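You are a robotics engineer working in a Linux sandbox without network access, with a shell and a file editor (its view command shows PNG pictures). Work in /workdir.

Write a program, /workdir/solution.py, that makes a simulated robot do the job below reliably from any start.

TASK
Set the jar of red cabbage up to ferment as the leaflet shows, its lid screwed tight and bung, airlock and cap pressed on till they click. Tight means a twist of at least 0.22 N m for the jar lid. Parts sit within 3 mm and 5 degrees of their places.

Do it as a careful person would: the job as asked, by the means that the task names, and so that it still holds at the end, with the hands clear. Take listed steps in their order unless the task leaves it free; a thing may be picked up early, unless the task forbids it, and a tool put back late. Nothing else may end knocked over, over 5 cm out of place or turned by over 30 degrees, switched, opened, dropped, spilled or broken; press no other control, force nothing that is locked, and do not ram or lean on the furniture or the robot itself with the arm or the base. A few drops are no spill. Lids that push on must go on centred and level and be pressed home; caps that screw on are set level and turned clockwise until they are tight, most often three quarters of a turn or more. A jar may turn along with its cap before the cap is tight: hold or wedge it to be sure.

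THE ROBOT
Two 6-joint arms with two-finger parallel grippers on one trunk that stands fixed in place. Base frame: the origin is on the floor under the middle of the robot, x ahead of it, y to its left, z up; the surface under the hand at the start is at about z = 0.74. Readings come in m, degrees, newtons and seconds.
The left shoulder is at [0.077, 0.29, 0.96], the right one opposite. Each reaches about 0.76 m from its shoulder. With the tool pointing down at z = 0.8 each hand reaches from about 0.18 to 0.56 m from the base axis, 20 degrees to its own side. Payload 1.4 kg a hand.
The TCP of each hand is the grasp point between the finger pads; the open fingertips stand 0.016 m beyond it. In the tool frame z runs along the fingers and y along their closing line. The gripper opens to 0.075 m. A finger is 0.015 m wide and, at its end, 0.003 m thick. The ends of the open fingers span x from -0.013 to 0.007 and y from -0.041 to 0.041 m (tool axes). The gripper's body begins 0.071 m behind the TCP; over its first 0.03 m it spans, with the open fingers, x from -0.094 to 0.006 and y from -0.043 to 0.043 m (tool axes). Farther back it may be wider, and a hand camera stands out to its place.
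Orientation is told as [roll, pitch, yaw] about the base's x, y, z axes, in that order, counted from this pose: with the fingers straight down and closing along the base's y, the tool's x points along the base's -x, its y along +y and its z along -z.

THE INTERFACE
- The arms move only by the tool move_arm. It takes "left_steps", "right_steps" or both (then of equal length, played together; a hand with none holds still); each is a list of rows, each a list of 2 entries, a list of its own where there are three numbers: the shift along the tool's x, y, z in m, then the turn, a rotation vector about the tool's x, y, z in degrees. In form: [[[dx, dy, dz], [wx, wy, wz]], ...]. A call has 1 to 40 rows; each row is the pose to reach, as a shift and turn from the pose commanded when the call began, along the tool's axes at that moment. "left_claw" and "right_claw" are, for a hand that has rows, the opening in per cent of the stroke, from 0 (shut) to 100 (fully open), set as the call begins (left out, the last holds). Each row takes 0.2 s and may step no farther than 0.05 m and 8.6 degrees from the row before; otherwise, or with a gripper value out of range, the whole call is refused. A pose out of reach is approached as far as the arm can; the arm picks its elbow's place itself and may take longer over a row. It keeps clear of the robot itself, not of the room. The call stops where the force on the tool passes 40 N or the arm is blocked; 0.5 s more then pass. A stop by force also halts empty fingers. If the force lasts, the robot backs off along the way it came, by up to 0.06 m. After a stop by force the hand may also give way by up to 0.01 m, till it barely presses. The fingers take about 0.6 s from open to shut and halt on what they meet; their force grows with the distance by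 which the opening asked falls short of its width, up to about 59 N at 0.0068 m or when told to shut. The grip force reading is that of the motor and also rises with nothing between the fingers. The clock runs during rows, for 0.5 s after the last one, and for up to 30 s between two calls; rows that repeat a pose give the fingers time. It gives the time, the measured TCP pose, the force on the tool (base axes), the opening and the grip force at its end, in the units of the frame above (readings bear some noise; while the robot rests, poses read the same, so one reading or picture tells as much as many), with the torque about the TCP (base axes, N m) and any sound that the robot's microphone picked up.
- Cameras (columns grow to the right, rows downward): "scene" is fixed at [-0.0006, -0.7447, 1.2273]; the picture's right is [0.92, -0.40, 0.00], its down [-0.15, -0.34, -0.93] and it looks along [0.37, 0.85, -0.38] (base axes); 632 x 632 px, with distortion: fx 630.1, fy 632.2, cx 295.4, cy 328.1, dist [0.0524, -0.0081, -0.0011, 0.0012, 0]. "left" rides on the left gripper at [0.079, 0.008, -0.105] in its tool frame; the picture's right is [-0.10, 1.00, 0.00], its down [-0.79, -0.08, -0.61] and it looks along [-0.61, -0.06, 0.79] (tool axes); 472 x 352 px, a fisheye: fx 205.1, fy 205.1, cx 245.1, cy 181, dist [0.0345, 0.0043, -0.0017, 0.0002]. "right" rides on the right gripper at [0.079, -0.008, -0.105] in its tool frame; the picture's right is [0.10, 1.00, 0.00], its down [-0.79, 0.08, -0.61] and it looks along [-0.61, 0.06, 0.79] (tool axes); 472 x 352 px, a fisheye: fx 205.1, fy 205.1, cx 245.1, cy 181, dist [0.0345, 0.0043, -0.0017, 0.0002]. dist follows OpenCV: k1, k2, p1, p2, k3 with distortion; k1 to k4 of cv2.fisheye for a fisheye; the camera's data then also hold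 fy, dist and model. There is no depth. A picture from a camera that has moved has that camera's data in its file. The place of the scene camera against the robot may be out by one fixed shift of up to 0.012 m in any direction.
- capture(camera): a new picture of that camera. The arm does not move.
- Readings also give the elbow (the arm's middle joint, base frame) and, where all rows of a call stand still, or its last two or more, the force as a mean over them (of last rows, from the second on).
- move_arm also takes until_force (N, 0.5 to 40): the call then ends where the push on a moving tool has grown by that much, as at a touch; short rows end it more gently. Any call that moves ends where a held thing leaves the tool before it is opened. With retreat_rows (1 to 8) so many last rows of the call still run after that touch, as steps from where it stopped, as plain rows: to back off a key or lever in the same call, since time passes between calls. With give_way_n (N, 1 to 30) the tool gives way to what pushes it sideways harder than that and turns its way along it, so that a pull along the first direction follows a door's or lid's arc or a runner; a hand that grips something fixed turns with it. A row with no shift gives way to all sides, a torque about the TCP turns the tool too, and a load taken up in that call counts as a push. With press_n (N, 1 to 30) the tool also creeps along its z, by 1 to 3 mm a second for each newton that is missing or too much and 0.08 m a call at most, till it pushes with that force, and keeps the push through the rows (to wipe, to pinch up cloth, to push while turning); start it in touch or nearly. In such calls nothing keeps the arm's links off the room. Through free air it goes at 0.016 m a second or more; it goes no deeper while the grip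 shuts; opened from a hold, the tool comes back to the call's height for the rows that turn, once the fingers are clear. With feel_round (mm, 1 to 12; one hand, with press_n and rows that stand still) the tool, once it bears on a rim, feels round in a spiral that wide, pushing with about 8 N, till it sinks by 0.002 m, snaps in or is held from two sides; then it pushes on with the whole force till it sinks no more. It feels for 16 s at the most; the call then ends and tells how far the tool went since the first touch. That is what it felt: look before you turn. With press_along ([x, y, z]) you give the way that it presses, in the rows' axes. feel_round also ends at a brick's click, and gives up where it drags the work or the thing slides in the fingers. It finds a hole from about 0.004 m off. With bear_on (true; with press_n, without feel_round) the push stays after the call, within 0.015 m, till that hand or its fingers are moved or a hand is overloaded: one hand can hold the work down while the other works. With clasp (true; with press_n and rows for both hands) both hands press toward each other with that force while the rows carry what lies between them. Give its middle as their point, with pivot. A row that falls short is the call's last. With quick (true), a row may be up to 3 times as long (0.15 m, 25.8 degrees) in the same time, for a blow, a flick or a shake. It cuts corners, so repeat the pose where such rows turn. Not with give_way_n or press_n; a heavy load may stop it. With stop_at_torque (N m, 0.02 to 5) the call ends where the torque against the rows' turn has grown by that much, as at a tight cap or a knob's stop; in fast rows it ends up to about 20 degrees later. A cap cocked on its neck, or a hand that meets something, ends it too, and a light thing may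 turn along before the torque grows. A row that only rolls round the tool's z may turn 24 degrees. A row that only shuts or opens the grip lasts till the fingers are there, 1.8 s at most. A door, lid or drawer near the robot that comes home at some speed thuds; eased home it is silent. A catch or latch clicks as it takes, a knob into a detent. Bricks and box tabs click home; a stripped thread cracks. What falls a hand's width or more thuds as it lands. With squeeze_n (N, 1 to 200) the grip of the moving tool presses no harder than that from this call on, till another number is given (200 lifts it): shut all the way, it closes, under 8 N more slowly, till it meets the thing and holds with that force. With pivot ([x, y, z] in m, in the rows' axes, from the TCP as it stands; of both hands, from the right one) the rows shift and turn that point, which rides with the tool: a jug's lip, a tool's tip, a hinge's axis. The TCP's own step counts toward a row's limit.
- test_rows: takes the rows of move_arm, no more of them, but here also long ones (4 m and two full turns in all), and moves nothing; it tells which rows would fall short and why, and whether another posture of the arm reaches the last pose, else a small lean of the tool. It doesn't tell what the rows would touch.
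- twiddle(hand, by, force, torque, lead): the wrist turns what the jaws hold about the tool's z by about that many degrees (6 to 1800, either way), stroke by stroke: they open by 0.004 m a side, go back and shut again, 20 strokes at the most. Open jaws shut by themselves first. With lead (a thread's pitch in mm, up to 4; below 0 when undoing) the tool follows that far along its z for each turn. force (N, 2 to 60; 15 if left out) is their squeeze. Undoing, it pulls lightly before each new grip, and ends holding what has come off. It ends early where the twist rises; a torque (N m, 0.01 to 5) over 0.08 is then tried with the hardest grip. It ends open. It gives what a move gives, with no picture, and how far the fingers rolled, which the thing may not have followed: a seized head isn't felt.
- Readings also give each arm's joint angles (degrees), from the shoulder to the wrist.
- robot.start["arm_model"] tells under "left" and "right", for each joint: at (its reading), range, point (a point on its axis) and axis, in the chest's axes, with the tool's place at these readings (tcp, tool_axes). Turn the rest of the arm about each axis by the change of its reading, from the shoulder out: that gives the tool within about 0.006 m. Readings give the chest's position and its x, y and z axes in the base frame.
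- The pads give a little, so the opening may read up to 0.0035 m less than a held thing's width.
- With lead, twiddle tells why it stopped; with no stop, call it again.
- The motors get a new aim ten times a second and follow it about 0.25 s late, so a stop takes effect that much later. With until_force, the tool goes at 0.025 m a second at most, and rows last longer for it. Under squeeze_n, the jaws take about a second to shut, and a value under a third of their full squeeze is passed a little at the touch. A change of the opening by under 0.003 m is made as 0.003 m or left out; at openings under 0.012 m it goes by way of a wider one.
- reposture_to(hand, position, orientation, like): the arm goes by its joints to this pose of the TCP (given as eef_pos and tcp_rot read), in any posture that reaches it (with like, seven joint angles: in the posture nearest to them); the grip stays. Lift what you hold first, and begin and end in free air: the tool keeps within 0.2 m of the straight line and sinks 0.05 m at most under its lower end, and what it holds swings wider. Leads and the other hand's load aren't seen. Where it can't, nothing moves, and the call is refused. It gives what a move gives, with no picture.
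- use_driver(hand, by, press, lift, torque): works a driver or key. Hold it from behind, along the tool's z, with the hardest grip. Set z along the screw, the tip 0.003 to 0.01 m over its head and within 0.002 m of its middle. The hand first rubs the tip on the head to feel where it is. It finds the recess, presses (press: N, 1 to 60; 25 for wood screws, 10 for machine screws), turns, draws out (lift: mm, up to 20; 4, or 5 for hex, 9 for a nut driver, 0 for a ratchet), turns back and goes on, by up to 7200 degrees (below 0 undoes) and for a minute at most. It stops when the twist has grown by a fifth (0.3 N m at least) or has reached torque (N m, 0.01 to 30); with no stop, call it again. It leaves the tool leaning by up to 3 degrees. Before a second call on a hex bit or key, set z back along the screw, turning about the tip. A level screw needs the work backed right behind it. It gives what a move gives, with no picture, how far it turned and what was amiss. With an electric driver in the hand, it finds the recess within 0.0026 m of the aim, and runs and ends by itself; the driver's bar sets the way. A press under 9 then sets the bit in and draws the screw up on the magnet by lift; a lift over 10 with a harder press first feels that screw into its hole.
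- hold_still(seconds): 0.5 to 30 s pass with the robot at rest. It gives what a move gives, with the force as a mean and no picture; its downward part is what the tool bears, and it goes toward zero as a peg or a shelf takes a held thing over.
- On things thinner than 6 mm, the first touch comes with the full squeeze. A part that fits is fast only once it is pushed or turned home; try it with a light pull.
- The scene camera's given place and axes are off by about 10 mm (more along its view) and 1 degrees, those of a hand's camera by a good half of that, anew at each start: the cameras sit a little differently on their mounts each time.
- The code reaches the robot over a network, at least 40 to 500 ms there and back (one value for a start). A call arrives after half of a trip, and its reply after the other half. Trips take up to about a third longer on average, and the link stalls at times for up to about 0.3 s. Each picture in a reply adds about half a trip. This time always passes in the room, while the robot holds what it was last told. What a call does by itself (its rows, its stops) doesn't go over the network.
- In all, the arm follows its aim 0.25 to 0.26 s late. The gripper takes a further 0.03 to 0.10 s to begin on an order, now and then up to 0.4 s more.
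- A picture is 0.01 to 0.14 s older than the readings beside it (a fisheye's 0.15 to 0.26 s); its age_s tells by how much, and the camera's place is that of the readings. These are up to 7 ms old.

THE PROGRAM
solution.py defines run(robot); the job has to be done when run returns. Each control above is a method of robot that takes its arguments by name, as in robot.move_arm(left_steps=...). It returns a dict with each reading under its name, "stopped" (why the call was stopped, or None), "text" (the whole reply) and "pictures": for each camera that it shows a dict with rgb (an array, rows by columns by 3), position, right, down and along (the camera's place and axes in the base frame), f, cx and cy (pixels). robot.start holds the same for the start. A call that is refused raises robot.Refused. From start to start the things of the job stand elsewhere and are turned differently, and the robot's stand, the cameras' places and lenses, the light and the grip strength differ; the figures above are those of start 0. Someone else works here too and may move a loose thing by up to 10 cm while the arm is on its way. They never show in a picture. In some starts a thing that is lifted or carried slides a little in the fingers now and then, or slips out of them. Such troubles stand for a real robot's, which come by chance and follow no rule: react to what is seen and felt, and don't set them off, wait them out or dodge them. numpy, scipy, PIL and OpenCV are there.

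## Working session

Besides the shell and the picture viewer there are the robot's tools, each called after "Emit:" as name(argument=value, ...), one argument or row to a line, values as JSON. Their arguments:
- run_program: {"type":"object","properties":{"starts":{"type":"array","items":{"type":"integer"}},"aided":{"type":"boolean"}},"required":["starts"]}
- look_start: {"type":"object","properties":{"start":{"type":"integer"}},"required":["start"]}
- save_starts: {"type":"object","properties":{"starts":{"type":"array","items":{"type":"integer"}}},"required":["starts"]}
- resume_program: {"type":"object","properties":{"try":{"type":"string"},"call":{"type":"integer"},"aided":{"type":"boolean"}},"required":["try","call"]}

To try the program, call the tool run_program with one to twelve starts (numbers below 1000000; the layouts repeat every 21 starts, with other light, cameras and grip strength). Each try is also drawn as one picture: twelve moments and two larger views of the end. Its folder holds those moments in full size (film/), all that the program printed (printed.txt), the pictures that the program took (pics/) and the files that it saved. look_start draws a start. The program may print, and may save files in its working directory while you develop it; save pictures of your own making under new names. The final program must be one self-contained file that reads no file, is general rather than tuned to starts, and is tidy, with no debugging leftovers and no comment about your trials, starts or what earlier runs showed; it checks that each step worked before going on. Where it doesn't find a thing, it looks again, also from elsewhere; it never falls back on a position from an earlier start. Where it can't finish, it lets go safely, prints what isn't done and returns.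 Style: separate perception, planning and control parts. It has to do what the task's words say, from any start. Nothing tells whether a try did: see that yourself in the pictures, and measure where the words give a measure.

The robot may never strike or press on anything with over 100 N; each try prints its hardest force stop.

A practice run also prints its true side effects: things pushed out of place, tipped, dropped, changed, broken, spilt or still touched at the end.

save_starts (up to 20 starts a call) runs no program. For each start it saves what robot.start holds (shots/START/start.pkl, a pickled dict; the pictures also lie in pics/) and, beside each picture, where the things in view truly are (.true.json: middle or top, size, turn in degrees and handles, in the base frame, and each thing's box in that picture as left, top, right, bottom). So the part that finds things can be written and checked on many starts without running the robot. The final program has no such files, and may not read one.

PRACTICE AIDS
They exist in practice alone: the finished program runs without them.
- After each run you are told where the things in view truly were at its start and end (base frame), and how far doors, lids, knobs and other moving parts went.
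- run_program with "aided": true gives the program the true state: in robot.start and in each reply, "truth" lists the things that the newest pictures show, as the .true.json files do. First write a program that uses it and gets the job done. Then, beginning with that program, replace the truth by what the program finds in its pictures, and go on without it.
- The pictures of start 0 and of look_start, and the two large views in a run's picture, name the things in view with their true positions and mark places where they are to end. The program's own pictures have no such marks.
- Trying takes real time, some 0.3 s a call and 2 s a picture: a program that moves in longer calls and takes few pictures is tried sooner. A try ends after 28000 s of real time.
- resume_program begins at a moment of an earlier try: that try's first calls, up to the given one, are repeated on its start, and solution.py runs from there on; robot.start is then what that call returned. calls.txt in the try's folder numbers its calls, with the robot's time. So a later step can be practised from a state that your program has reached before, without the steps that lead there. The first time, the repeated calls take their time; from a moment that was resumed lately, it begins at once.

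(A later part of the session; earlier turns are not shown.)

```bash
cd /workdir && cat src/25_world.py
```

```text
# An arm's errors: joint offsets, give under its own weight, shift of its base, nudge of its tool.
ARM_ERROR_MEAN = np.r_[np.zeros(6), np.array([0.04, 0.1, 0.4, 0.8]) * DEG, np.zeros(9)]
ARM_ERROR_SPREAD = np.r_[np.array([0.6, 1, 2, 3, 1, 2.5]) * DEG, np.array([0.06, 0.3, 0.5, 0.7]) * DEG,
                         np.array([15, 2.5, 5]) * MM, [0.7 * MM] * 3, [0.3 * DEG] * 3]
PLAY_SPREAD = np.repeat([1.0 * MM, 0.6 * DEG], 3)
IN_HAND_SPREAD = np.r_[np.array([1, 0.3, 1]) * MM, np.array([0.4, 1.5, 0.4]) * DEG]
ALONG_PADS = np.array([1, 0, 1, 0, 1, 0])
DEPTH_SPREAD = 2.5 * MM
SLIDES, SLIDE_TURNS = np.arange(-9, 10) * MM, np.arange(-14, 15, 2) * DEG
EDGE_SLACK = {"cabbage": 0.5, "airlock": 0.4, "sunk float": 0.4, "grid": 0.25, "jar": 0.25}
SHAPE_SLACK, HELD_GIVE = 0.1 * MM, 1.0
FOUND_SHARE = {"cabbage": 0.25, "airlock": 0.3, "sunk float": 0.3}


def spread(across, height, tilt_degrees, yaw_degrees=0.01):
    """Standard deviations of a pose, from millimetres and degrees."""
    return np.r_[np.array([across, across, height]) * MM,
                 np.array([tilt_degrees, tilt_degrees, yaw_degrees]) * DEG]


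def spread_on_table(T, across):
    """Standard deviations of the pose T of a thing that rests on the table; lying, it may be turned."""
    return spread(across, 0.3, 0.3, 1.5 * across if is_lying(T) else 0.01)


class Thing:
    """A thing of the job. Its pose is in the base frame, or in the tool of the hand that holds it.

    looks names the outlines by which it is measured in pictures; resting is where it was picked from.
    """

    def __init__(self, kind, T):
        self.kind, self.pose, self.resting, self.holder = kind, T, T, None
        self.looks = {"jar": ("cabbage", "jar"), "stand": ()}.get(kind, (kind,))


class Moment:
    """Pictures taken while both arms stood still at the joint readings q."""

    def __init__(self, q, views):
        self.q, self.views = q, views
        self.counts = {}

    def shares(self, name):
        """For each outline of a thing: its kind, how many of its points were in sight and how many were found."""
        return [(kind, *counts) for (_, other, kind), counts in self.counts.items() if other == name]

    def shows(self, name, share=0.45):
        """Whether some picture shows this share of a thing's outline; less is asked of what is seen through glass."""
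        return any(found >= max(15, FOUND_SHARE.get(kind, share) * expected)
                   for kind, expected, found in self.shares(name))

    def misses(self, name):
        """Whether the pictures should have shown a thing well, and don't."""
        expected, found = np.sum([(0, 0)] + [share[1:] for share in self.shares(name)], 0)
        return expected > 60 and found < 0.1 * expected


class World:
    """Estimates of the things' poses and of the robot's own errors, with one joint covariance."""

    def __init__(self):
        self.errors = {side: ARM_ERROR_MEAN.copy() for side in SIDES}
        self.play = {side: np.zeros(6) for side in SIDES}
        self.mounts, self.things, self.slots = {}, {}, {}
        self.covariance = np.zeros((0, 0))
        self.leaflet, self.table_borders = None, None
        for side in SIDES:
            self._reset_slot(side, ARM_ERROR_SPREAD)

    def _reset_slot(self, name, deviations):
        if name not in self.slots:
            self.slots[name] = np.arange(len(deviations)) + len(self.covariance)
            self.covariance = np.pad(self.covariance, (0, len(deviations)))
        slot = self.slots[name]
        self.covariance[slot, :] = self.covariance[:, slot] = 0
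        self.covariance[slot, slot] = deviations ** 2

    def put(self, name, T, deviations, holder=None):
        """Forget what was known about a thing's pose and start from T."""
        thing = self.things.setdefault(name, Thing(name.split()[0], T))
        thing.pose, thing.holder = T, holder
        self._reset_slot(name, deviations)

    def loosen(self, name, deviations, height=0.0):
        """Allow for a shift of a thing and a turn about the point of its axis at this height."""
        lever = np.eye(6)
        lever[:3, 3:] = skew(height * self.things[name].pose[:3, 2])
        self.covariance[np.ix_(self.slots[name], self.slots[name])] += lever * deviations ** 2 @ lever.T

    def loosen_in_hand(self, name, height, amount):
        """Allow for a held thing having slid along the pads by some amount; across them it hardly moves."""
        self.loosen(name, IN_HAND_SPREAD * (0.3 + amount * ALONG_PADS), height)

    def grip(self, name, side, q, height):
        """A thing is now in a hand, whose pads have centred it and set it square."""
        T = inverse(self.tool(side, q[side])) @ self.things[name].pose
        held_point = carry(T, UP * height) * [1, 0, 1]
        R = swing(T[:3, 2], T[:3, 2] * [1, 0, 1]) @ T[:3, :3]
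        self.put(name, pose(R, held_point - height * R[:, 2]), np.full(6, 1e-4), side)
        self.loosen(name, IN_HAND_SPREAD, height)
        slot = self.slots[name][:3]
        self.covariance[np.ix_(slot, slot)] += np.outer(*[DEPTH_SPREAD * self.sight_line(side)] * 2)

    def let_go(self, name, q, deviations, rest=None):
        """A thing has left the hand; rest is the pose whose height and turn it has settled in."""
        T = self.pose_of(name, q)
        self.put(name, T if rest is None else pose(rest[:3, :3], np.r_[T[:2, 3], rest[2, 3]]), deviations)

    def attach(self, name, base, height, deviations):
        """A thing now stands on the axis of another one, at this height over the table."""
        self.put(name, standing(self.things[base].pose[:2, 3], TABLE_Z + height), deviations)
        own, other = self.slots[name][:2], self.slots[base][:2]
        self.covariance[own, :] += self.covariance[other, :]
        self.covariance[:, own] += self.covariance[:, other]

    def slide(self, names, deviation, shift=0.0):
        """Some things have moved together, by shift give or take a sideways deviation."""
        for name in names:
            self.things[name].pose = shifted(self.things[name].pose, shift)
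        for axis in (0, 1):
            slots = [self.slots[name][axis] for name in names]
            self.covariance[np.ix_(slots, slots)] += deviation ** 2

    def set_looks(self, name, *looks):
        self.things[name].looks = looks

    def held_by(self, side):
        return next((name for name, thing in self.things.items() if thing.holder == side), None)

    def joint_errors(self, side, q):
        errors = self.errors[side]
        return errors[:6] + np.r_[0, errors[6:10], 0] * gravity_torques(side, q)

    def tool(self, side, q):
        """True pose of the tool when the joints read q."""
        errors = self.errors[side]
        T = forward(side, q + self.joint_errors(side, q)) @ nudged(np.eye(4), errors[13:])
        return nudged(shifted(T, errors[10:13]), self.play[side])

    def joints_for(self, side, T):
        """Joint readings at which the tool is truly at T."""
        errors = self.errors[side]
        T = shifted(nudged(T, -self.play[side]), -errors[10:13]) @ inverse(nudged(np.eye(4), errors[13:]))
        q = true_q = solve_joints(side, T)
        for _ in range(3):
            q = true_q - self.joint_errors(side, q)
        straight = true_q[..., 2:3] < STRAIGHT_ELBOW - 5 * DEG
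        return np.where(straight, true_q, q)

    def pose_of(self, name, q):
        thing = self.things[name]
        return thing.pose if thing.holder is None else self.tool(thing.holder, q[thing.holder]) @ thing.pose

    def aim_views(self, moment):
        """Give each picture of a moment the pose that the present estimates say it has."""
        for camera, view in moment.views.items():
            view.pose = self.tool(camera, moment.q[camera]) @ self.mounts[camera]

    def absorb(self, moments, measure, reaches, keep=True):
        """Fit the estimates to what measure(moment, camera, poses, reach) finds in the pictures.

        measure returns {name: function of the thing's pose in the camera giving normal equations}.
        The pictures are measured anew for each reach. With keep false the covariance stays as it was.
        """
        size = len(self.covariance)
        prior = np.zeros((size + 12 * len(moments),) * 2)
        scale = np.sqrt(np.diag(self.covariance))
        prior[:size, :size] = np.linalg.inv(self.covariance / np.outer(scale, scale)) / np.outer(scale, scale)
        prior[size:, size:] = np.diag(np.tile(PLAY_SPREAD, 2 * len(moments)) ** -2.0)
        before = (dict(self.errors), {name: thing.pose for name, thing in self.things.items()})
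        plays = size + np.arange(12 * len(moments)).reshape(-1, 2, 6)
        x = np.zeros(len(prior))
        for reach in reaches:
            slopes = [{side: self._tool_slopes(side, m.q[side]) for side in SIDES} for m in moments]
            terms = {}
            for _ in range(3):
                H, g = prior.copy(), prior @ x
                for i, moment in enumerate(moments):
                    self.play = dict(zip(SIDES, x[plays[i]]))
                    self.aim_views(moment)
                    tools = {side: self.tool(side, moment.q[side]) for side in SIDES}
                    poses = {name: thing.pose if thing.holder is None else tools[thing.holder] @ thing.pose
                             for name, thing in self.things.items()}
                    for camera, view in moment.views.items():
                        local = {name: inverse(view.pose) @ T for name, T in poses.items()}
                        if (i, camera) not in terms:
                            terms[i, camera] = measure(moment, camera, local, reach)
                        for name, equations in terms[i, camera].items():
                            A = self._pose_slopes(name, poses[name], camera, view, tools, slopes[i], plays[i], len(x))
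                            information, pull = equations(local[name])
                            H += A.T @ information @ A
                            g += A.T @ pull
                x = x - np.linalg.solve(H, g)
                self._apply(before, x)
        for i, moment in enumerate(moments):
            self.play = dict(zip(SIDES, x[plays[i]]))
            self.aim_views(moment)
        if keep:
            scale = np.sqrt(np.diag(H))
            self.covariance = (np.linalg.inv(H / np.outer(scale, scale)) / np.outer(scale, scale))[:size, :size]

    def _apply(self, before, x):
        errors, poses = before
        self.errors = {side: errors[side] + x[self.slots[side]] for side in SIDES}
        for name, thing in self.things.items():
            thing.pose = nudged(poses[name], x[self.slots[name]])

    def _tool_slopes(self, side, q):
        """How the true tool pose is nudged by each of the arm's errors."""
        tool, joints = forward(side, q + self.errors[side][:6]), jacobian(side, q + self.errors[side][:6])
        give = (joints * gravity_torques(side, q))[:, 1:5]
        return np.c_[joints, give, np.eye(6)[:, :3], np.kron(np.eye(2), tool[:3, :3])]

    def _pose_slopes(self, name, T, camera, view, tools, slopes, plays, size):
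        """How a thing's pose in a camera is nudged by each unknown."""
        def lever(origin):
            return np.block([[np.eye(3), -skew(T[:3, 3] - origin)], [np.zeros((3, 3)), np.eye(3)]])

        A = np.zeros((6, size))
        holder = self.things[name].holder
        A[:, self.slots[name]] = np.kron(np.eye(2), tools[holder][:3, :3] if holder else np.eye(3))
        for side, sign in ((holder, 1), (camera, -1)):
            if side is not None:
                A[:, self.slots[side]] += sign * lever(tools[side][:3, 3]) @ slopes[side]
                A[:, plays[SIDES.index(side)]] += sign * lever(tools[side][:3, 3])
        return np.kron(np.eye(2), view.pose[:3, :3].T) @ A

    def observe(self, moments, reaches=(12, 6, 3, 2)):
        """Refine everything from the outlines in the pictures; each moment keeps what it showed."""
        def measure(moment, camera, local, reach):
            view, terms = moment.views[camera], {}
            for name, T in local.items():
                thing, sightings = self.things[name], []
                own_reach, give = (min(reach, 3), HELD_GIVE) if thing.holder == camera else (reach, 0.0)
                for kind in thing.looks:
                    search = EdgeSearch(view, kind, T, own_reach, self._screens(name, kind, local), own_reach <= 3)
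                    expected, found = moment.counts[camera, name, kind] = search.counts
                    edges = search.edges()
                    if len(edges.points) >= 10 and (found > 0.2 * expected or thing.holder):
                        sightings.append((kind, edges))
                if sightings:
                    terms[name] = outline_equations(view, sightings, own_reach, give)
            return terms

        self.absorb(moments, measure, reaches)

    def follow_slide(self, name, view, height):
        """Find how a held thing has slid and turned about the point of its axis at this height, if at all.

        A slide along the camera's line of sight hardly shows, so that is only allowed for.
        """
        thing = self.things[name]
        back, sight = inverse(self.mounts[thing.holder]), self.sight_line(thing.holder)
        aside, depth, turn = (values.ravel() for values in np.meshgrid(SLIDES, SLIDES[::3], SLIDE_TURNS))
        extents = np.hypot(aside, 0.04 * turn)
        shifts, turns = np.outer(aside, np.cross(sight, [0, 1, 0])), np.outer(turn, [0, 1, 0])
        slid = 0.0
        for _ in range(3):
            twists = np.c_[shifts + np.cross(height * thing.pose[:3, 2], turns), turns]
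            search = EdgeSearch(view, thing.kind, back @ thing.pose, 18, by_contrast=True)
            slopes = edge_slopes(view, search.expected, back @ thing.pose) @ np.kron(np.eye(2), back[:3, :3])
            support = search.support(twists @ slopes.T + np.outer(depth, slopes[:, :3] @ sight))
            best = np.argmax(support - 0.1 * (extents > 0.1 * MM) - 0.012 * np.hypot(extents, depth) / MM)
            if extents[best] < 0.1 * MM:
                break
            thing.pose, slid = nudged(thing.pose, twists[best]), slid + extents[best]
        self.loosen_in_hand(name, height, min(slid / MM, 3))

    def sight_line(self, side):
        """The direction, in the tool, in which a hand's camera sees what the fingers hold."""
        return unit(self.mounts[side][:3, 3] * [-1, 0, -1])

    def has_moved(self, name, moment):
        """Whether a picture bears out some other place of a thing on the table far better than the present one."""
        view = next(iter(moment.views.values()))
        local = {other: inverse(view.pose) @ self.pose_of(other, moment.q) for other in self.things}

        def support(x, y):
            local[name] = inverse(view.pose) @ shifted(self.things[name].pose, (x, y, 0))
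            return sum(EdgeSearch(view, kind, local[name], 5, self._screens(name, kind, local)).counts[1]
                       for kind in self.things[name].looks)

        steps = np.arange(-0.1, 0.101, 0.01)
        return max(support(x, y) for x in steps for y in steps) > 1.6 * support(0, 0) + 10

    def _screens(self, name, kind, local):
        """Shapes and poses of the things that may hide a thing from the camera, and from how far behind it.

        One of the same colour hides its outline from behind as well.
        """
        middle = middle_of(kind, local[name])
        for other, T in local.items():
            other_kind = blob_kind(other)
            if (other == name and kind != "jar") or (kind == "sunk float" and other == "airlock"):
                continue
            centre = middle_of(other_kind, T)
            if angle_between(centre, middle) < 0.08 / length(centre) + 0.08 / length(middle):
                yield SHAPES[other_kind], T, -2 * MM
                if other != name and COLOURS[self.things[other].kind][0] == COLOURS[kind][0]:
                    yield np.add(SHAPES[self.things[other].kind], np.array([2, -2, 2]) * MM), T, 1.0


def outline_equations(view, sightings, reach, give):
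    def equations(T):
        shape_slack = SHAPE_SLACK * view.focal[0] / length(T[:3, 3])
        parts = [edge_information(view, edges, T, reach / 2.5, np.hypot(EDGE_SLACK.get(kind, 0.15), shape_slack), give)
                 for kind, edges in sightings]
        return sum(part[0] for part in parts), sum(part[1] for part in parts)
    return equations


def blob_equations(view, name, pixel, tolerance):
    """Normal equations that draw the middle of a thing to a pixel."""
    kind = blob_kind(name)
    edges = Edges(np.tile(UP * blob_height(kind), (2, 1)), np.tile(pixel, (2, 1)), np.eye(2))
    return lambda T: edge_information(view, edges, T, tolerance)


def blob_kind(name):
    return "cabbage" if name == "jar" else name.split()[0]
```

View /workdir/pics/m.png

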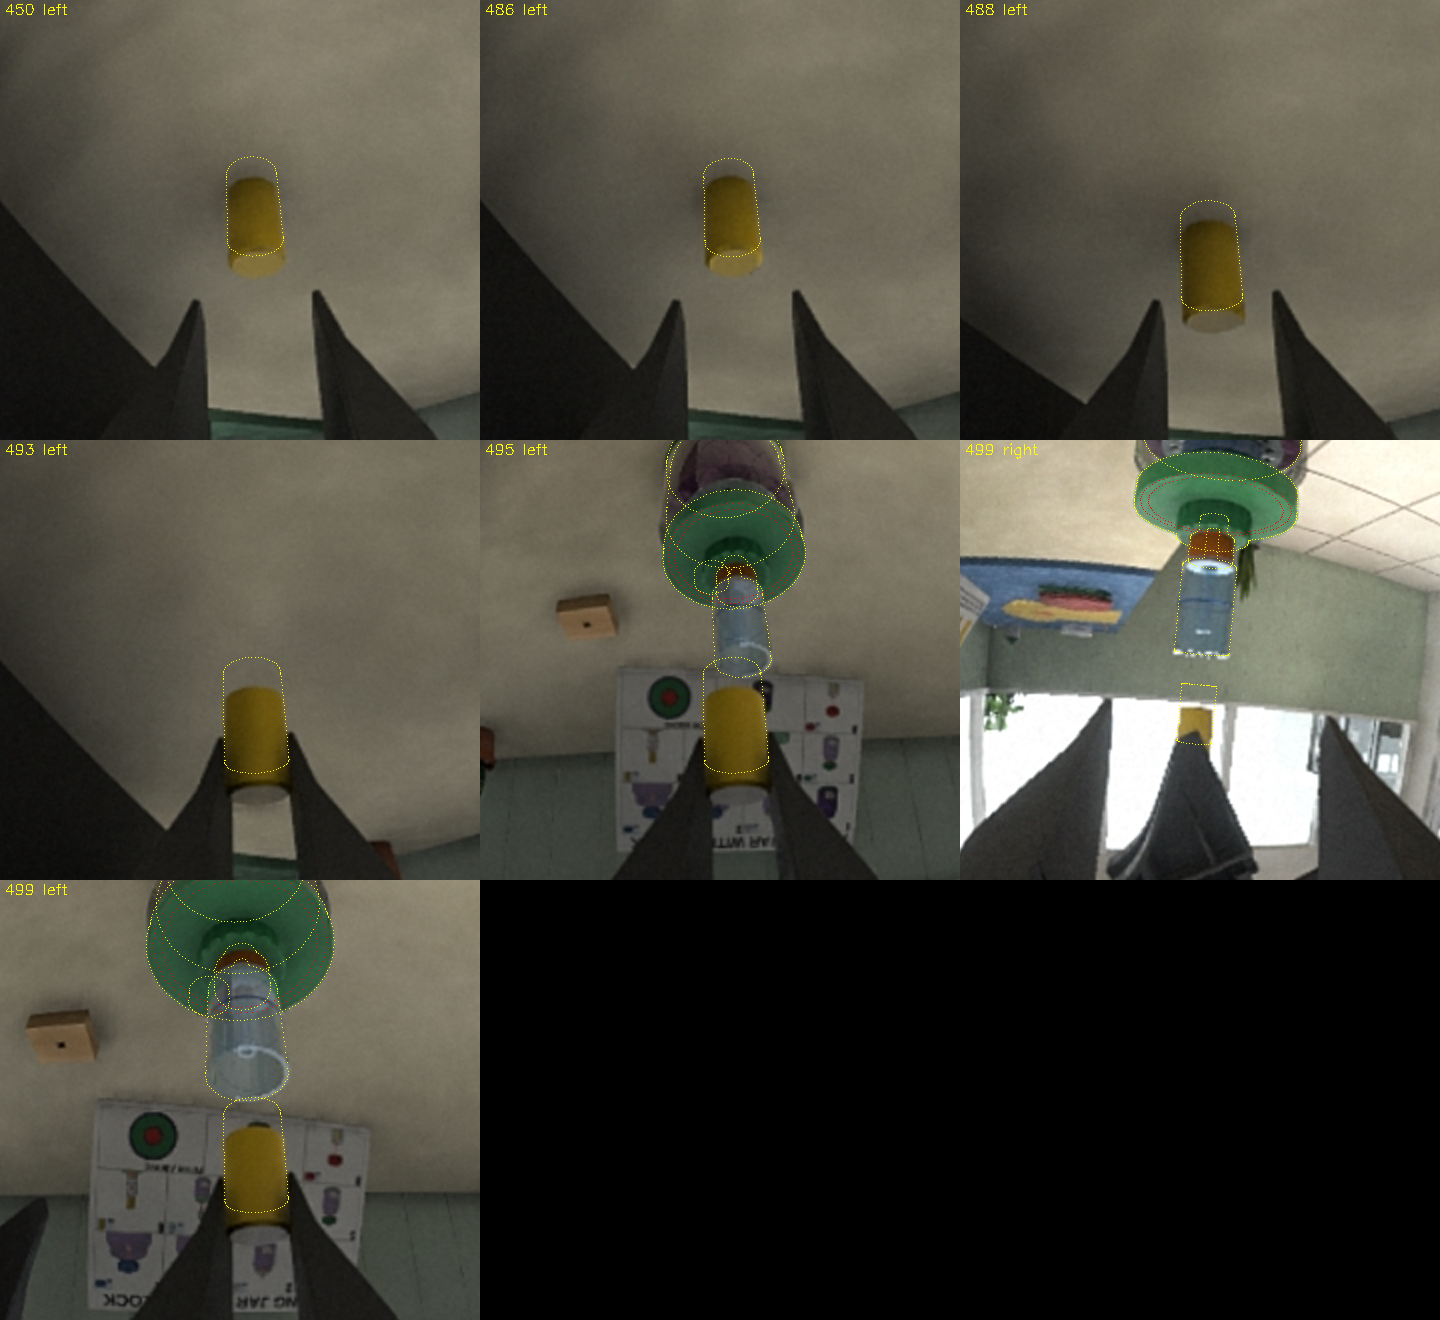

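```bash
cd /workdir && cat src/20_vision.py
```

```text
# =============================================================================
# Perception: pictures, outlines and the map
# =============================================================================

# Hue (degrees), its tolerance and the range of saturation, with the table's colour taken as white.
COLOURS = {
    "jar": (182, 30, 0.12, 9), "cabbage": (-42, 38, 0.08, 9), "grid": (-100, 28, 0.03, 0.125),
    "weight": (-110, 13, 0.19, 9), "lid": (182, 25, 0.17, 9), "bung": (53, 10, 0.38, 9),
    "airlock": (-120, 28, 0.07, 0.45), "float": (80, 12, 0.28, 9), "cap": (26, 14, 0.33, 9),
    "stand": (62, 14, 0.11, 0.33), "paper": (-100, 40, 0.03, 0.13), "sunk float": (112, 32, 0.04, 0.25),
}
OPAQUE = ("grid", "weight", "lid", "bung", "float", "cap")

Edges = namedtuple("Edges", "points pixels normals")


class View:
    """One picture of a hand's camera with its fisheye lens, split into colour channels."""

    def __init__(self, picture):
        self.rgb = picture["rgb"]
        self.focal = np.array([picture["f"], picture["fy"]])
        self.centre = np.array([picture["cx"], picture["cy"]])
        self.lens = np.r_[picture["dist"][3::-1], 1]
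        axes = np.array([picture["right"], picture["down"], picture["along"]]).T
        self.given_pose = pose(Rotation.from_matrix(axes).as_matrix(), picture["position"])
        self.pose = self.given_pose

    def balance(self, white):
        colour = (self.rgb / white).astype(np.float32)
        r, g, b = np.moveaxis(colour, 2, 0)
        warm, yellow = (r - g) / 2, (r + g - 2 * b) * 0.2887
        self.linear = colour ** 2.2
        self.light = (r + g + b) / 3
        self.saturation = np.hypot(warm, yellow) / (self.light + 0.02)
        self.hue = np.degrees(np.arctan2(yellow, warm))
        self.robot = (self.light < 0.33) & (self.saturation < 0.2)
        self.hand = cv2.dilate(cv2.erode(self.robot.astype(np.uint8), np.ones((3, 3))), np.ones((7, 7))) > 0
        self.table = (self.saturation < 0.04) & (self.light > 0.55)
        self.masks = {}

    def table_colour(self):
        """Median colour of the bright pixels where the table should be; None if little shows."""
        x, y = np.meshgrid(np.arange(0.25, 0.65, 0.01), np.arange(-0.4, 0.5, 0.01))
        pixels = self.project(np.c_[x.ravel(), y.ravel(), np.full(x.size, TABLE_Z)])
        colours = self.sample(self.rgb, pixels).astype(float)
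        warm = (colours[:, 0] > 1.02 * colours[:, 2]) & (colours.min(1) > 0.68 * colours.max(1))
        colours = colours[warm & (colours[:, 2] > 75)]
        if len(colours) < 60:
            return None
        light = colours.sum(1)
        return np.median(colours[light > 0.7 * np.percentile(light, 85)], 0)

    def mask(self, kind):
        if kind not in self.masks:
            hue, tolerance, low, high = COLOURS[kind]
            darkest = 0.7 if kind in ("grid", "paper") else 0.15
            self.masks[kind] = ((np.abs((self.hue - hue + 180) % 360 - 180) < tolerance)
                                & (self.saturation > low) & (self.saturation < high)
                                & (self.light > darkest))
        return self.masks[kind]

    def pixels_of(self, X):
        """Pixels of points given in the camera's axes."""
        aside = np.hypot(X[..., 0], X[..., 1]) + 1e-12
        angle = np.arctan2(aside, X[..., 2])
        scale = angle * np.polyval(self.lens, angle * angle) / aside
        return X[..., :2] * scale[..., None] * self.focal + self.centre

    def rays_of(self, pixels):
        """Unit rays in the camera's axes."""
        pixels = np.asarray(pixels, float)
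        flat = (pixels - self.centre) / self.focal
        for _ in range(6):
            angle = length(flat)[..., None]
            rays = np.concatenate([unit(flat) * np.sin(angle), np.cos(angle)], -1)
            flat = flat + 0.9 * (pixels - self.pixels_of(rays)) / self.focal
        return rays

    def project(self, points):
        return self.pixels_of(carry(inverse(self.pose), points))

    def on_plane(self, pixels, z):
        rays = self.rays_of(pixels) @ self.pose[:3, :3].T
        reach = (z - self.pose[2, 3]) / np.minimum(rays[..., 2:], -1e-3)
        return self.pose[:3, 3] + rays * reach

    @staticmethod
    def sample(image, pixels):
        """Interpolated values of an image; zero outside it."""
        if image.dtype == bool:
            image = image.astype(np.float32)
        flat = np.clip(pixels.reshape(-1, 2), -9, 9999).astype(np.float32)
        padded = np.resize(flat, (-(-max(len(flat), 1) // 256), 256, 2))
        values = cv2.remap(image, padded, None, cv2.INTER_LINEAR)
        values = values.reshape(-1, *image.shape[2:])[:len(flat)]
        return values.reshape(*pixels.shape[:-1], *image.shape[2:])


def ray_depths(shape, origin, rays):
    """Distance along each ray to a stack of cylinders, in the stack's axes; infinite for a miss."""
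    depth = np.full(len(rays), np.inf)
    a = rays[:, 0] ** 2 + rays[:, 1] ** 2 + 1e-12
    b = rays[:, :2] @ origin[:2]
    rise = np.where(np.abs(rays[:, 2]) < 1e-9, 1e-9, rays[:, 2])
    for radius, bottom, top in shape:
        gap = b * b - a * (origin[:2] @ origin[:2] - radius ** 2)
        root = np.sqrt(np.maximum(gap, 0))
        ends = np.sort([(bottom - origin[2]) / rise, (top - origin[2]) / rise], 0)
        enter, leave = np.maximum((-b - root) / a, ends[0]), np.minimum((root - b) / a, ends[1])
        depth = np.minimum(depth, np.where((gap > 0) & (leave > np.maximum(enter, 0)), enter, np.inf))
    return depth


def rim_points(radius, z, count):
    a = np.arange(count) * 2 * np.pi / count
    points = np.c_[radius * np.cos(a), radius * np.sin(a), np.full(count, z)]
    return points, np.c_[-np.sin(a), np.cos(a), np.zeros(count)]


def outline(view, shape, T):
    """Points on the silhouette of a shape at pose T in the camera: own axes, pixels, outward normals."""
    eye = inverse(T)[:3, 3]
    distance, aside = np.linalg.norm(eye), np.hypot(eye[0], eye[1])
    density = view.focal[0] / distance / 1.5
    parts = []
    for radius, bottom, top in shape:
        count = int(np.clip(2 * np.pi * radius * density, 12, 140))
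        parts += [rim_points(radius, z, count) for z in (bottom, top)]
        if aside > radius:
            count = int(np.clip((top - bottom) * density * aside / distance, 1, 40))
            heights = bottom + (top - bottom) * (np.arange(count) + 0.5) / count
            for a in np.arctan2(eye[1], eye[0]) + np.array([-1, 1]) * np.arccos(radius / aside):
                points = np.outer(heights, UP) + radius * np.array([np.cos(a), np.sin(a), 0])
                parts.append((points, np.tile(UP, (count, 1))))
    points, tangents = (np.vstack(column) for column in zip(*parts))
    pixels = view.pixels_of(carry(T, points))
    normals = unit(view.pixels_of(carry(T, points + 1e-4 * tangents)) - pixels) @ [[0, -1], [1, 0]]
    beside = view.rays_of(np.vstack([pixels + 0.3 * normals, pixels - 0.3 * normals])) @ T[:3, :3]
    ahead, behind = np.isfinite(ray_depths(shape, eye, beside)).reshape(2, -1)
    normals[ahead] *= -1
    keep = ahead != behind
    return points[keep], pixels[keep], normals[keep]


def search_lines(pixels, normals, reach):
    offsets = np.arange(-reach - 3, reach + 3.01, 0.5)
    return offsets, pixels[:, None] + normals[:, None] * offsets[:, None]


def slopes_of(profiles):
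    slopes = np.zeros_like(profiles)
    slopes[:, 2:-2] = profiles[:, 4:] + profiles[:, 3:-1] - profiles[:, 1:-3] - profiles[:, :-4]
    return slopes


def between(inside, outside):
    """The places on each search line that have an inside shortly before and an outside shortly after them."""
    return np.pad(inside[:, :-12] & outside[:, 12:] & outside[:, 10:-2], ((0, 0), (6, 6)))


def peaks_of(slopes):
    return np.pad((slopes[:, 1:-1] >= slopes[:, 2:]) & (slopes[:, 1:-1] >= slopes[:, :-2]), ((0, 0), (1, 1)))


def best_edges(points, pixels, normals, offsets, slopes, merits):
    """The best peak of slope on each search line that has one; merits weigh the places."""
    scores = slopes * merits * peaks_of(slopes) * (1 - 0.5 * np.abs(offsets) / offsets[-1])
    best, near = scores.argmax(1).clip(3, len(offsets) - 4), np.arange(-3, 4)
    peak = np.take_along_axis(slopes, best[:, None] + near, 1)
    peak = np.maximum(peak - 0.6 * peak[:, 3:4], 0)
    offset, found = offsets[best] + 0.5 * (peak @ near) / (peak.sum(1) + 1e-9), scores.max(1) > 0
    return Edges(points[found], (pixels + normals * offset[:, None])[found], normals[found])


def edge_profiles(view, kind, lines, colours):
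    """Along each line of pixels, a value that rises where a thing ends, and which pixels are the thing's."""
    if kind == "airlock":
        warmth = np.log((colours[..., 0] + 0.01) / (colours[..., 2] + 0.01))
        step = warmth - np.median(warmth[:, -4:], 1, keepdims=True)
        return 0.4 * np.clip(step, -0.45, 0.1), (step < -0.2) & (warmth < -0.25)
    if kind == "cabbage":
        red, blue = (np.log((colours[..., channel] + 0.01) / (colours[..., 1] + 0.01)) for channel in (0, 2))
        return -0.3 * np.tanh((red - 0.2) / 0.1), (red > 0.2) & (blue > -0.05)
    own = view.sample(view.mask(kind), lines) > 0.5
    if kind == "sunk float":
        return 0.4 * np.log((colours[..., 2] + 0.01) / (colours[..., 1] + 0.01)), own
    if kind == "grid" or not own.any():
        return -0.6 * colours[..., 2], own
    deep = own[:, :-4] & own[:, 4:]
    tint = unit(np.median(unit(colours[:, :-4][deep] if deep.any() else colours[own]), 0))
    return np.linalg.norm(colours - (colours @ tint)[..., None] * tint, axis=2), own


class EdgeSearch:
    """Search lines across the silhouette of a thing expected at pose T in the camera; screens may hide some.

    counts tells how many lines are in sight, and on how many the thing's own colour ends.
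    By contrast, an opaque thing is also measured where a sheen or a like background hides its colour.
    """

    def __init__(self, view, kind, T, reach, screens=(), by_contrast=False):
        points, pixels, normals = outline(view, SHAPES[kind], T)
        shown = (view.sample(view.light, pixels + 3 * normals) > 0.05) & (view.sample(view.hand, pixels) < 0.5)
        distances = length(carry(T, points))
        for shape, other, behind in screens:
            rays = view.rays_of(pixels[shown] + normals[shown]) @ other[:3, :3]
            shown[shown] = ray_depths(shape, inverse(other)[:3, 3], rays) > distances[shown] + behind
        self.expected = Edges(points[shown], pixels[shown], normals[shown])
        self.offsets, lines = search_lines(pixels[shown], normals[shown], reach)
        colours = view.sample(view.linear, lines)
        profiles, own = edge_profiles(view, kind, lines, colours)
        free = (view.sample(view.robot, lines) < 0.3) & (view.sample(view.light, lines) > 0.1)
        self.slopes, ends = slopes_of(profiles), between(own, free & ~own)
        self.merits = ends & (self.slopes > 0.08)
        self.strengths = 1.0 * self.merits
        self.counts = (shown.sum(), (self.merits & peaks_of(self.slopes)).any(1).sum())
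        if by_contrast and kind in OPAQUE:
            self.slopes = length(slopes_of(colours))
            contrasts = between(free, free) * self.slopes / (length(colours) + 0.02)
            self.merits = (contrasts > 0.2) * (1 + ends)
            self.strengths = np.minimum(contrasts / 0.6, 1) * (0.8 + 0.2 * ends)

    def edges(self):
        return best_edges(*self.expected, self.offsets, self.slopes, self.merits)

    def support(self, moves):
        """The share of the outline that lies on an edge for each row of moves along the search lines."""
        peaks = self.strengths * peaks_of(self.slopes)
        nearness = np.exp(-(self.offsets - self.offsets[:, None]) ** 2 / 2)
        marks = (peaks[:, None] * nearness).max(2)
        columns = np.round(2 * (moves - self.offsets[0])).astype(int).clip(0, len(self.offsets) - 1)
        return marks[np.arange(len(marks)), columns].sum(1) / max(len(marks), 1)


def edge_slopes(view, edges, T):
    """How far each edge moves along its normal for a nudge of the pose T, in the camera's axes."""
    X = carry(T, edges.points)
    moved = view.pixels_of(X[None] + 1e-6 * np.eye(3)[:, None]) - view.pixels_of(X)
    gradient = (moved * edges.normals).sum(2).T / 1e-6
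    return np.c_[gradient, np.cross(X - T[:3, 3], gradient)]


def edge_misfit(view, edges, T):
    return ((view.pixels_of(carry(T, edges.points)) - edges.pixels) * edges.normals).sum(1)


def edge_information(view, edges, T, tolerance, slack=0.15, give=0.0):
    """Normal equations of the edges for a nudge of the pose T, in the camera's axes.

    The outline as a whole may be shifted by about slack pixels, and swollen, tapered or stretched by give more.
    """
    misfit, slopes = edge_misfit(view, edges, T), edge_slopes(view, edges, T)
    heights = edges.points[:, 2] - edges.points[:, 2].mean()
    J = np.c_[slopes, edges.normals, np.ones(len(misfit)), heights / (heights.std() + 2 * MM),
              np.abs(slopes[:, :3] @ T[:3, 2]) / length(slopes[:, :3])]
    weights = 1 / (1 + (misfit / tolerance) ** 2) ** 2 / max(tolerance, 0.6) ** 2
    H, g = J.T * weights @ J, J.T * weights @ misfit
    gain = np.linalg.solve(H[6:, 6:] + np.diag((slack + give * np.array([0, 0, 1, 0.5, 0.5])) ** -2.0), H[6:, :6]).T
    return H[:6, :6] - gain @ H[6:, :6], g[:6] - gain @ g[6:]


def finger_outline(opening):
    """The outer and inner edge of each finger as the hand's camera sees them, with the side that is free."""
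    z_outer, z_inner = np.linspace(13, -44, 40), np.linspace(16, -20, 20)
    thickness = np.interp(-z_outer, np.arange(-16, 49, 8), [2.4, 3.6, 5, 6.2, 8.1, 11.6, 14.8, 18, 21.2])
    flare = np.interp(-z_inner, np.arange(-16, 25, 10), [-5.3, -14.9, -22.4, -28.5, -37.3])
    half = opening / 2 / MM
    for side in (-1, 1):
        yield np.c_[7 + 0.0091 * (16 - z_outer), side * (half + thickness), z_outer] * MM, side
        x, z = np.r_[np.linspace(3, -5.3, 6)[:-1], flare], np.r_[np.full(5, 16), z_inner]
        yield np.c_[x, np.full(25, side * (half + 0.4)), z] * MM, -side


def calibrate_mount(views, opening, given):
    """True pose of a hand's camera in the tool, from where its pictures show the fingers."""
    tool, total = inverse(given), np.zeros(6)
    prior = np.diag(1 / np.repeat([5 * MM, 0.35 * DEG], 3) ** 2)
    for reach in (16, 12, 8, 5, 3, 2, 2):
        sightings = []
        for view in views:
            parts = []
            for points, side in finger_outline(opening):
                pixels = view.pixels_of(carry(tool, points))
                normals = unit(np.gradient(pixels, axis=0)) @ [[0, -1], [1, 0]]
                normals *= np.sign(normals[:, :1]) * side
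                offsets, lines = search_lines(pixels, normals, reach)
                light = view.sample(view.linear, lines).mean(2)
                slopes = slopes_of(light)
                merits = between(light < 0.09, light > 0.15) & (slopes > 0.05)
                parts.append(best_edges(points, pixels, normals, offsets, slopes, merits))
            if any(len(part.points) for part in parts):
                sightings.append((view, Edges(*(np.vstack(column) for column in zip(*parts)))))
        for _ in range(3):
            H, g = prior.copy(), prior @ total
            for view, edges in sightings:
                information, pull = edge_information(view, edges, tool, reach / 2.5)
                H, g = H + information, g + pull
            total = total - np.linalg.solve(H, g)
            tool = nudged(inverse(given), total)
    return inverse(tool)


def silhouette(view, kind, T):
    """Filled outline of a thing at the base pose T, as a mask of the picture."""
    image = np.zeros(view.light.shape, np.uint8)
    for radius, bottom, top in SHAPES[kind]:
        points = np.vstack([rim_points(radius, z, 20)[0] for z in (bottom, top)])
        pixels = np.clip(view.project(carry(T, points)), -999, 1999)
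        cv2.fillConvexPoly(image, cv2.convexHull((pixels * 8).astype(np.int32)), 1, shift=3)
    return image > 0


Blob = namedtuple("Blob", "pixel place size region unclear")


def find_blobs(view, kind, smallest=0.5, largest=1.4, toppled=False, others=()):
    """Patches of a thing's colour that lie on the table and have about its size, standing or toppled.

    What the others cover, each given as a kind and a pose, is left out.
    """
    covered = sum((silhouette(view, *other) for other in others), np.zeros(view.light.shape))
    covered = cv2.dilate(covered, np.ones((5, 5), np.uint8)) > 0
    mask = (view.mask(kind) & ~covered).astype(np.uint8)
    if kind in ("grid", "airlock", "cabbage"):
        mask = cv2.morphologyEx(mask, cv2.MORPH_CLOSE, np.ones((3, 3), np.uint8))
    if kind in ("grid", "airlock", "stand"):
        mask = cv2.morphologyEx(mask, cv2.MORPH_OPEN, np.ones((3, 3), np.uint8))
    blobs = []
    for contour in cv2.findContours(mask, cv2.RETR_EXTERNAL, cv2.CHAIN_APPROX_NONE)[0]:
        moments = cv2.moments(contour)
        if moments["m00"] < 15:
            continue
        pixel = np.array([moments["m10"], moments["m01"]]) / moments["m00"]
        place = view.on_plane(pixel, TABLE_Z + blob_height(kind))
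        if not (0.05 < place[0] < 0.95 and abs(place[1]) < 0.75):
            continue
        region = cv2.drawContours(np.zeros_like(mask), [contour], 0, 1, -1)
        poses = [lying(kind, place, yaw) for yaw in (0, 1.6)] if toppled or kind == "airlock" else [standing(place)]
        size = region.sum() / max(np.mean([silhouette(view, kind, T).sum() for T in poses]), 1)
        if not smallest < size < largest:
            continue
        near, far = (cv2.dilate(region, np.ones((n, n), np.uint8)) > 0 for n in (7, 11))
        if view.table[far & ~near].mean() > (0.25 if kind == "cabbage" else 0.4):
            blobs.append(Blob(pixel, place, size, region > 0, covered | view.robot))
    return blobs


def blob_height(kind):
    """Height over the table of the point that the middle of a thing's patch shows."""
    return {"airlock": 0.017, "grid": 0.004, "cabbage": 0.055}.get(kind, height_of(kind) / 2)
```

```bash
cd /workdir && grep -n "float" runs/041_start496/trace.txt | cut -c1-260 | sed -n 1,400p | grep -n -i -A3 -B3 "45[0-9]\|48[0-9]" | tail -60; cat dev/replay.py | head -80
```

```text
30-352:   seen l.cab:25/110 l.lid:145/246 l.bung:35/39 l.float:39/46 l.airlock:21/28 r.cab:53/126 r.jar:47/87 r.lid:66/145 r.cap:58/58 r.airlock:66/66
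31-359:   seen l.cab:32/113 l.lid:144/246 l.bung:34/39 l.float:40/46 l.airlock:23/30 r.cab:58/134 r.jar:47/87 r.lid:67/149 r.cap:58/58 r.airlock:66/66
32-364:   seen l.cab:18/118 l.lid:154/247 l.bung:33/39 l.float:40/46 l.airlock:20/24 r.cab:65/143 r.jar:48/87 r.lid:78/149 r.cap:58/58 r.airlock:68/68
33:481:   seen l.cab:0/84 l.jar:0/87 l.lid:125/126 l.float:35/35 l.airlock:47/47 r.cab:48/120 r.jar:47/87 r.lid:160/172 r.cap:50/50 r.airlock:45/45
34-509:   seen l.cab:45/127 l.jar:44/83 l.lid:136/167 l.bung:36/48 l.float:36/36 l.airlock:39/39 r.cab:13/87 r.jar:0/82 r.lid:102/116 r.bung:65/84 r.cap:63/63
35-515:   seen l.cab:39/127 l.jar:46/83 l.lid:125/159 l.bung:30/45 l.float:35/36 l.airlock:39/39 r.cab:13/97 r.jar:5/81 r.lid:101/112 r.bung:43/86 r.cap:66/66
36-522:   seen l.cab:40/127 l.jar:44/83 l.lid:120/160 l.bung:24/42 l.float:36/36 l.airlock:39/39 r.cab:12/92 r.jar:1/82 r.lid:101/111 r.bung:45/89 r.cap:66/66
"""Replay the estimator over a run's pictures; report errors of held/checked things against their base."""
import sys,pickle,os
os.environ['OMP_NUM_THREADS']='1';os.environ['OPENBLAS_NUM_THREADS']='1'
sys.path.insert(0,'/workdir/dev')
from ov import *
import sol
cv2.setNumThreads(1)
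NM={'pickle weight':'weight','jar lid':'lid','rubber bung':'bung','airlock float':'float','airlock cap':'cap','pickling jar':'jar','pressing grid':'grid','airlock':'airlock','airlock stand':'stand'}
def build(log,d):
    views={}
    for k,c in enumerate(d['cams'][::-1]):
        v=View(log[d['n']-k][2]['pictures'][c] if d['n'] else log[0][2]['pictures'][c]);v.balance(d['white'].get(c,np.array([200.,190,165])));views[c]=v
    m=Moment(d['q'],{c:views[c] for c in d['cams']});m.n=d['n'];return m
def truth_of(truth,w,q,name):
    k=w.things[name].kind;m=middle_of(k,w.pose_of(name,q));c=[x for x in truth if NM.get(x['name'])==k]
    return min(c,key=lambda x:np.linalg.norm(np.array(x['centre'])-m)) if c else None
def replay(run,hook=None,policy=None):
    log=pickle.load(open(f'/workdir/runs/{run}/log.pkl','rb'));ev=pickle.load(open(f'/workdir/runs/{run}/events.pkl','rb'))
    st=pickle.load(open(f'/workdir/runs/{run}/state_survey.pkl','rb'));w=world_from(st['world'])
    n0=int([l for l in open(f'/workdir/runs/{run}/trace.txt') if l.startswith('== checkpoint survey')][0].split()[-1])
    out=[];last=None;skip=False
    for name,n,a in ev:
        if n<=n0: continue
        if name=='observe':
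            if not a or (last==n and len(a)==1): continue
            last=n;ms=[build(log,d) for d in a]
            for c,v in ms[0].views.items():
                nm=w.held_by(c)
                if nm and len(ms)==1:
                    h=GRIPS[w.things[nm].kind].height;T0=w.things[nm].pose;w.follow_slide(nm,v,h);T1=w.things[nm].pose
                    if T1 is not T0 and SLID[0]: print('   slid',run,n,nm,(carry(T1,UP*h)-carry(T0,UP*h))*1000,round(twist_between(T0,T1)[4]/DEG))
            w.observe(ms)
            if len(ms)==1:
                truth=sum((log[n-k][2].get('truth',[]) for k in range(len(ms[0].views))),[])
                if hook: hook(w,ms[0],truth,out)
        elif name=='put' and len(a[0])>3: continue
        elif name=='loosen' and w.things[a[0][0]].holder and run<'022': continue
        elif policy and policy(w,name,a[0],n): continue
        else: getattr(w,name)(*a[0],**a[1])
    return out
def errors(w,m,truth,out):
    for name,t in w.things.items():
        if not t.holder or len(m.views)<2: continue
        base=FITS[name].base;a,b=truth_of(truth,w,m.q,name),truth_of(truth,w,m.q,base)
        if a is None or b is None: continue
        T=w.pose_of(name,m.q);est=middle_of(t.kind,T)-middle_of(w.things[base].kind,w.things[base].pose);tr=np.array(a['centre'])-np.array(b['centre'])
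        if length(tr[:2])>0.01: continue
        e=(est-tr)*1000;e[2]=(middle_of(t.kind,T)[2]-a['centre'][2])*1000
        f=unit(w.tool(t.holder,m.q[t.holder])[:3,0]*[-1,-1,0]);out.append((m.n,name,e[:2]@f[:2],np.cross(f,e)[2],e[2],angle_between(T[:3,2],UP)/DEG,a['tilt']))
def summary(res):
    from collections import defaultdict
    by=defaultdict(list)
    for run,out in res.items():
        per=defaultdict(list)
        for o in out: per[o[1]].append(o[2:])
        for k,v in per.items(): by[k.split()[0]].append(np.r_[np.mean(v[-3:],0)[:3],np.mean([abs(x[3]-x[4]) for x in v[-3:]])])
    tot=[]
    for k,v in by.items():
        v=np.array(v);r=np.hypot(v[:,0],v[:,1]);tot+=list(r)
        print('%-8s n%2d fwd %+.2f±%.2f side %+.2f±%.2f z %+.2f±%.2f tilt %.1f max %.1f | rms %.2f max %.2f'%(k,len(v),v[:,0].mean(),v[:,0].std(),v[:,1].mean(),v[:,1].std(),v[:,2].mean(),v[:,2].std(),v[:,3].mean(),v[:,3].max(),np.sqrt((r**2).mean()),r.max()))
    print('all rms %.3f'%np.sqrt(np.mean(np.square(tot))))
def one(run): return replay(run,errors,POLICY[0])
POLICY=[None];SLID=['-s' in sys.argv]
def bench(runs,policy=None,show=False):
    from multiprocessing import Pool
    POLICY[0]=policy
    with Pool(min(len(runs),os.cpu_count())) as p: res=dict(zip(runs,p.map(one,runs,1)))
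    if show:
        for r,out in res.items():
            for o in out: print(r,o[0],o[1],np.round(o[2:],1))
    summary(res);return res
if __name__=='__main__': bench([a for a in sys.argv[1:] if a[0]!='-'],show='-v' in sys.argv)
```

```bash
cd /workdir && grep -n "^\[\? *4[4-9][0-9]\|^ *4[4-9][0-9]" runs/041_start496/trace.txt | head -5; sed -n 425,470p runs/041_start496/trace.txt | cut -c1-250
```

```text
#304 capture left
   seen l.cab:3/89 l.jar:7/82 l.lid:102/111 l.cap:49/63 l.airlock:67/68
#305 t495 move l n3 d[1.2 0.  7.6]  -> p[377.1  45.3 923. ] F[ 0.9 -0.9  0.1] M[0.02, -0.02, -0.01] w61.9 g0  
#306 t498 move l n3 d[0. 0. 0.] {'squeeze_n': 40, 'left_claw': 0.0} -> p[378.   44.9 923.4] F[ 0.7 -0.7  1.5] M[0.2, 0.13, 0.0] w44.8 g35  
#307 t499 move l n6 d[-0.8  0.3  2.7]  -> p[378.4  44.5 922.5] F[ 1.2 -1.8  4.7] M[0.31, 0.11, 0.06] w44.8 g35  
#308 t501 move l n6 d[-0.6 -0.7  0.3]  -> p[378.9  44.2 922.2] F[ 0.2 -0.5  3.5] M[0.13, 0.01, 0.04] w44.8 g35  
#309 t503 move l n6 d[-0.6 -0.7  0.2]  -> p[379.2  42.7 922.1] F[-1.7  1.   2.9] M[-0.05, -0.04, 0.05] w44.8 g35  
#310 t505 move l n6 d[-0.6 -0.7  0.2]  -> p[379.7  41.9 922.1] F[ 0.5 -0.3  4.3] M[-0.05, 0.1, 0.06] w44.8 g35  
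#311 t507 move l n6 d[-0.6 -0.7  0.2]  -> p[380.2  41.6 922.1] F[-0.6  0.2  2.7] M[-0.03, -0.08, 0.06] w44.8 g35  
#312 t508 move l n6 d[-0.6 -0.7  0.1]  -> p[380.6  41.1 922.1] F[ 0.5 -1.6  4.9] M[0.07, 0.16, 0.04] w44.8 g35  
#313 t510 move l n6 d[-0.6 -0.7  0.1]  -> p[380.3  39.8 922.3] F[ 0.6 -1.6  5.1] M[-0.05, -0.1, 0.07] w44.8 g35  
#314 t512 move l n6 d[-0.6 -0.7  0.1]  -> p[380.5  39.3 922.1] F[ 0.1 -1.2  3.8] M[-0.08, -0.16, 0.07] w44.8 g35  
#315 t514 move l n6 d[-0.2 -0.2  0. ]  -> p[379.9  38.3 921.9] F[-0.2 -0.3  2.8] M[-0.07, -0.09, 0.06] w44.8 g35  
#316 t515 move l n3 d[ 0.2  1.6 -2.3]  -> p[380.1  38.3 922.6] F[ 0.7 -0.5  0.2] M[-0.01, 0.08, 0.07] w44.8 g35  
#317 t516 move l n2 d[0. 0. 0.] {'left_claw': 82.67} -> p[380.4  39.9 922.1] F[ 1.  -0.6  0.2] M[0.01, 0.0, 0.0] w61.9 g0  
#318 t518 move l n3 d[-0.5  0.8 -8.2]  -> p[381.4  39.5 929.5] F[ 0.7 -0.7 -0.2] M[-0.02, 0.01, 0.01] w61.9 g0  
#319 t523 move l n24 d[ 4.2 -4.3 -0.1]  -> p[377.9  45.  929.5] F[ 1.9 -1.4  0.4] M[-0.04, -0.04, 0.0] w61.9 g0  
#320 capture left
   seen l.cab:4/88 l.jar:4/83 l.lid:103/110 l.cap:51/63 l.airlock:69/69
#321 t525 move l n3 d[1.1 0.1 8.2]  -> p[377.5  45.4 921.3] F[ 0.4 -0.5  0.5] M[-0.02, 0.02, -0.02] w61.9 g0  
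#322 t526 move l n3 d[0. 0. 0.] {'squeeze_n': 40, 'left_claw': 0.0} -> p[377.9  44.2 920.4] F[-1.5  0.7  0.3] M[-0.36, -0.2, -0.01] w44.5 g39  
#323 t528 move l n6 d[-0.6  0.3  2.6]  -> p[378.   43.5 919.7] F[-2.2  2.7 -0.1] M[-0.43, -0.06, 0.05] w44.5 g39  
#324 t530 move l n6 d[-0.6 -0.7  0.3]  -> p[379.   43.6 919.7] F[-0.1 -0.2  2.1] M[0.08, 0.12, 0.03] w44.5 g39  
#325 t532 move l n6 d[-0.6 -0.7  0.2]  -> p[379.6  43.  919.3] F[ 0.5 -1.2  2.3] M[0.12, 0.01, 0.08] w44.5 g38  
#326 t534 move l n6 d[-0.6 -0.7  0.2]  -> p[379.6  41.9 919.5] F[ 2.7 -1.2  3.1] M[-0.07, 0.23, 0.08] w44.5 g38  
#327 t536 move l n6 d[-0.6 -0.7  0.2]  -> p[380.5  41.5 919.2] F[-0.4 -0.4  3. ] M[0.01, -0.2, 0.03] w44.5 g38  
#328 t537 move l n6 d[-0.6 -0.7  0.1]  -> p[380.4  40.2 919.4] F[ 0.5 -1.   2.5] M[-0.05, 0.0, 0.06] w44.5 g39  
#329 t539 move l n6 d[-0.6 -0.7  0.1]  -> p[380.1  39.1 919.4] F[ 1.4 -1.4  2.8] M[0.12, 0.37, 0.1] w44.5 g39  
#330 t541 move l n6 d[-0.6 -0.7  0.1]  -> p[380.2  38.6 919.2] F[-1.3  0.5  1.2] M[-0.11, -0.34, 0.08] w44.5 g38  
#331 t543 move l n6 d[-0.2 -0.2  0. ]  -> p[379.9  38.6 919.3] F[ 1.7 -1.8  2.8] M[0.23, 0.43, 0.06] w44.5 g38  
#332 t544 move l n3 d[ 0.3  1.6 -2.3]  -> p[380.7  38.6 919.9] F[-2.7  2.2  0. ] M[-0.13, -0.31, 0.01] w44.5 g38  
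#333 t545 move l n2 d[0. 0. 0.] {'left_claw': 82.67} -> p[380.2  38.7 921. ] F[ 0.9 -0.7 -0.5] M[-0.04, 0.03, -0.02] w62.3 g0  
#334 t547 move l n3 d[-1.7  0.9 -8.5]  -> p[380.   39.  929.7] F[ 0.3 -0.1 -0.1] M[-0.03, -0.01, 0.01] w62.3 g0  
#335 t552 move l n24 d[ 5.2 -3.8  0.9]  -> p[377.6  43.8 927.3] F[ 0.8 -0.6 -0.1] M[0.01, 0.0, -0.02] w62.3 g0  
#336 capture left
   seen l.cab:7/87 l.jar:5/82 l.lid:103/111 l.cap:56/63 l.airlock:68/69
#337 t554 move l n3 d[0.4 0.8 7.9]  -> p[377.8  45.7 920.5] F[ 1.1 -1.3  0.7] M[-0.02, 0.01, -0.04] w62.3 g0  
#338 t555 move l n3 d[0. 0. 0.] {'squeeze_n': 40, 'left_claw': 0.0} -> p[378.5  45.2 919.7] F[ 1.4 -1.4  0.7] M[0.31, 0.21, -0.02] w43.7 g39  
#339 t557 move l n6 d[-0.5  0.4  3. ]  -> p[379.1  44.5 919. ] F[-2.2  0.6  1.3] M[-0.19, -0.22, 0.07] w43.7 g39  
#340 t559 move l n6 d[-0.6 -0.7  0.3]  -> p[379.5  43.9 918.6] F[-0.6 -0.2  3. ] M[0.1, 0.01, 0.05] w43.7 g38  
#341 t561 move l n6 d[-0.6 -0.7  0.2]  -> p[379.9  43.3 918. ] F[ 1.9 -2.   6.5] M[0.14, 0.09, 0.08] w43.7 g39  
#342 t563 move l n6 d[-0.6 -0.7  0.2]  -> p[380.4  42.3 918.4] F[-1.5  0.6  2.1] M[-0.01, -0.1, 0.06] w43.7 g39  
#343 t565 move l n6 d[-0.6 -0.7  0.2]  -> p[381.1  42.1 918.4] F[ 0.4 -1.4  4.1] M[0.17, 0.09, 0.09] w43.7 g39  
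#344 t566 move l n6 d[-0.6 -0.7  0.1]  -> p[380.2  40.2 918.4] F[ 2.6 -2.2  5.8] M[0.03, 0.16, 0.28] w43.7 g39  
#345 t568 move l n6 d[ 1.1 -2.9  6.3]  -> p[380.   39.6 916.8] F[-1.1  0.7 11.9] M[-0.14, -0.14, 0.32] w43.7 g39  
#346 t570 move l n6 d[-0.1 -0.3  0. ]  -> p[380.1  39.7 916.9] F[ 0.4 -1.6 13.5] M[0.02, 0.02, 0.37] w43.7 g39  
```

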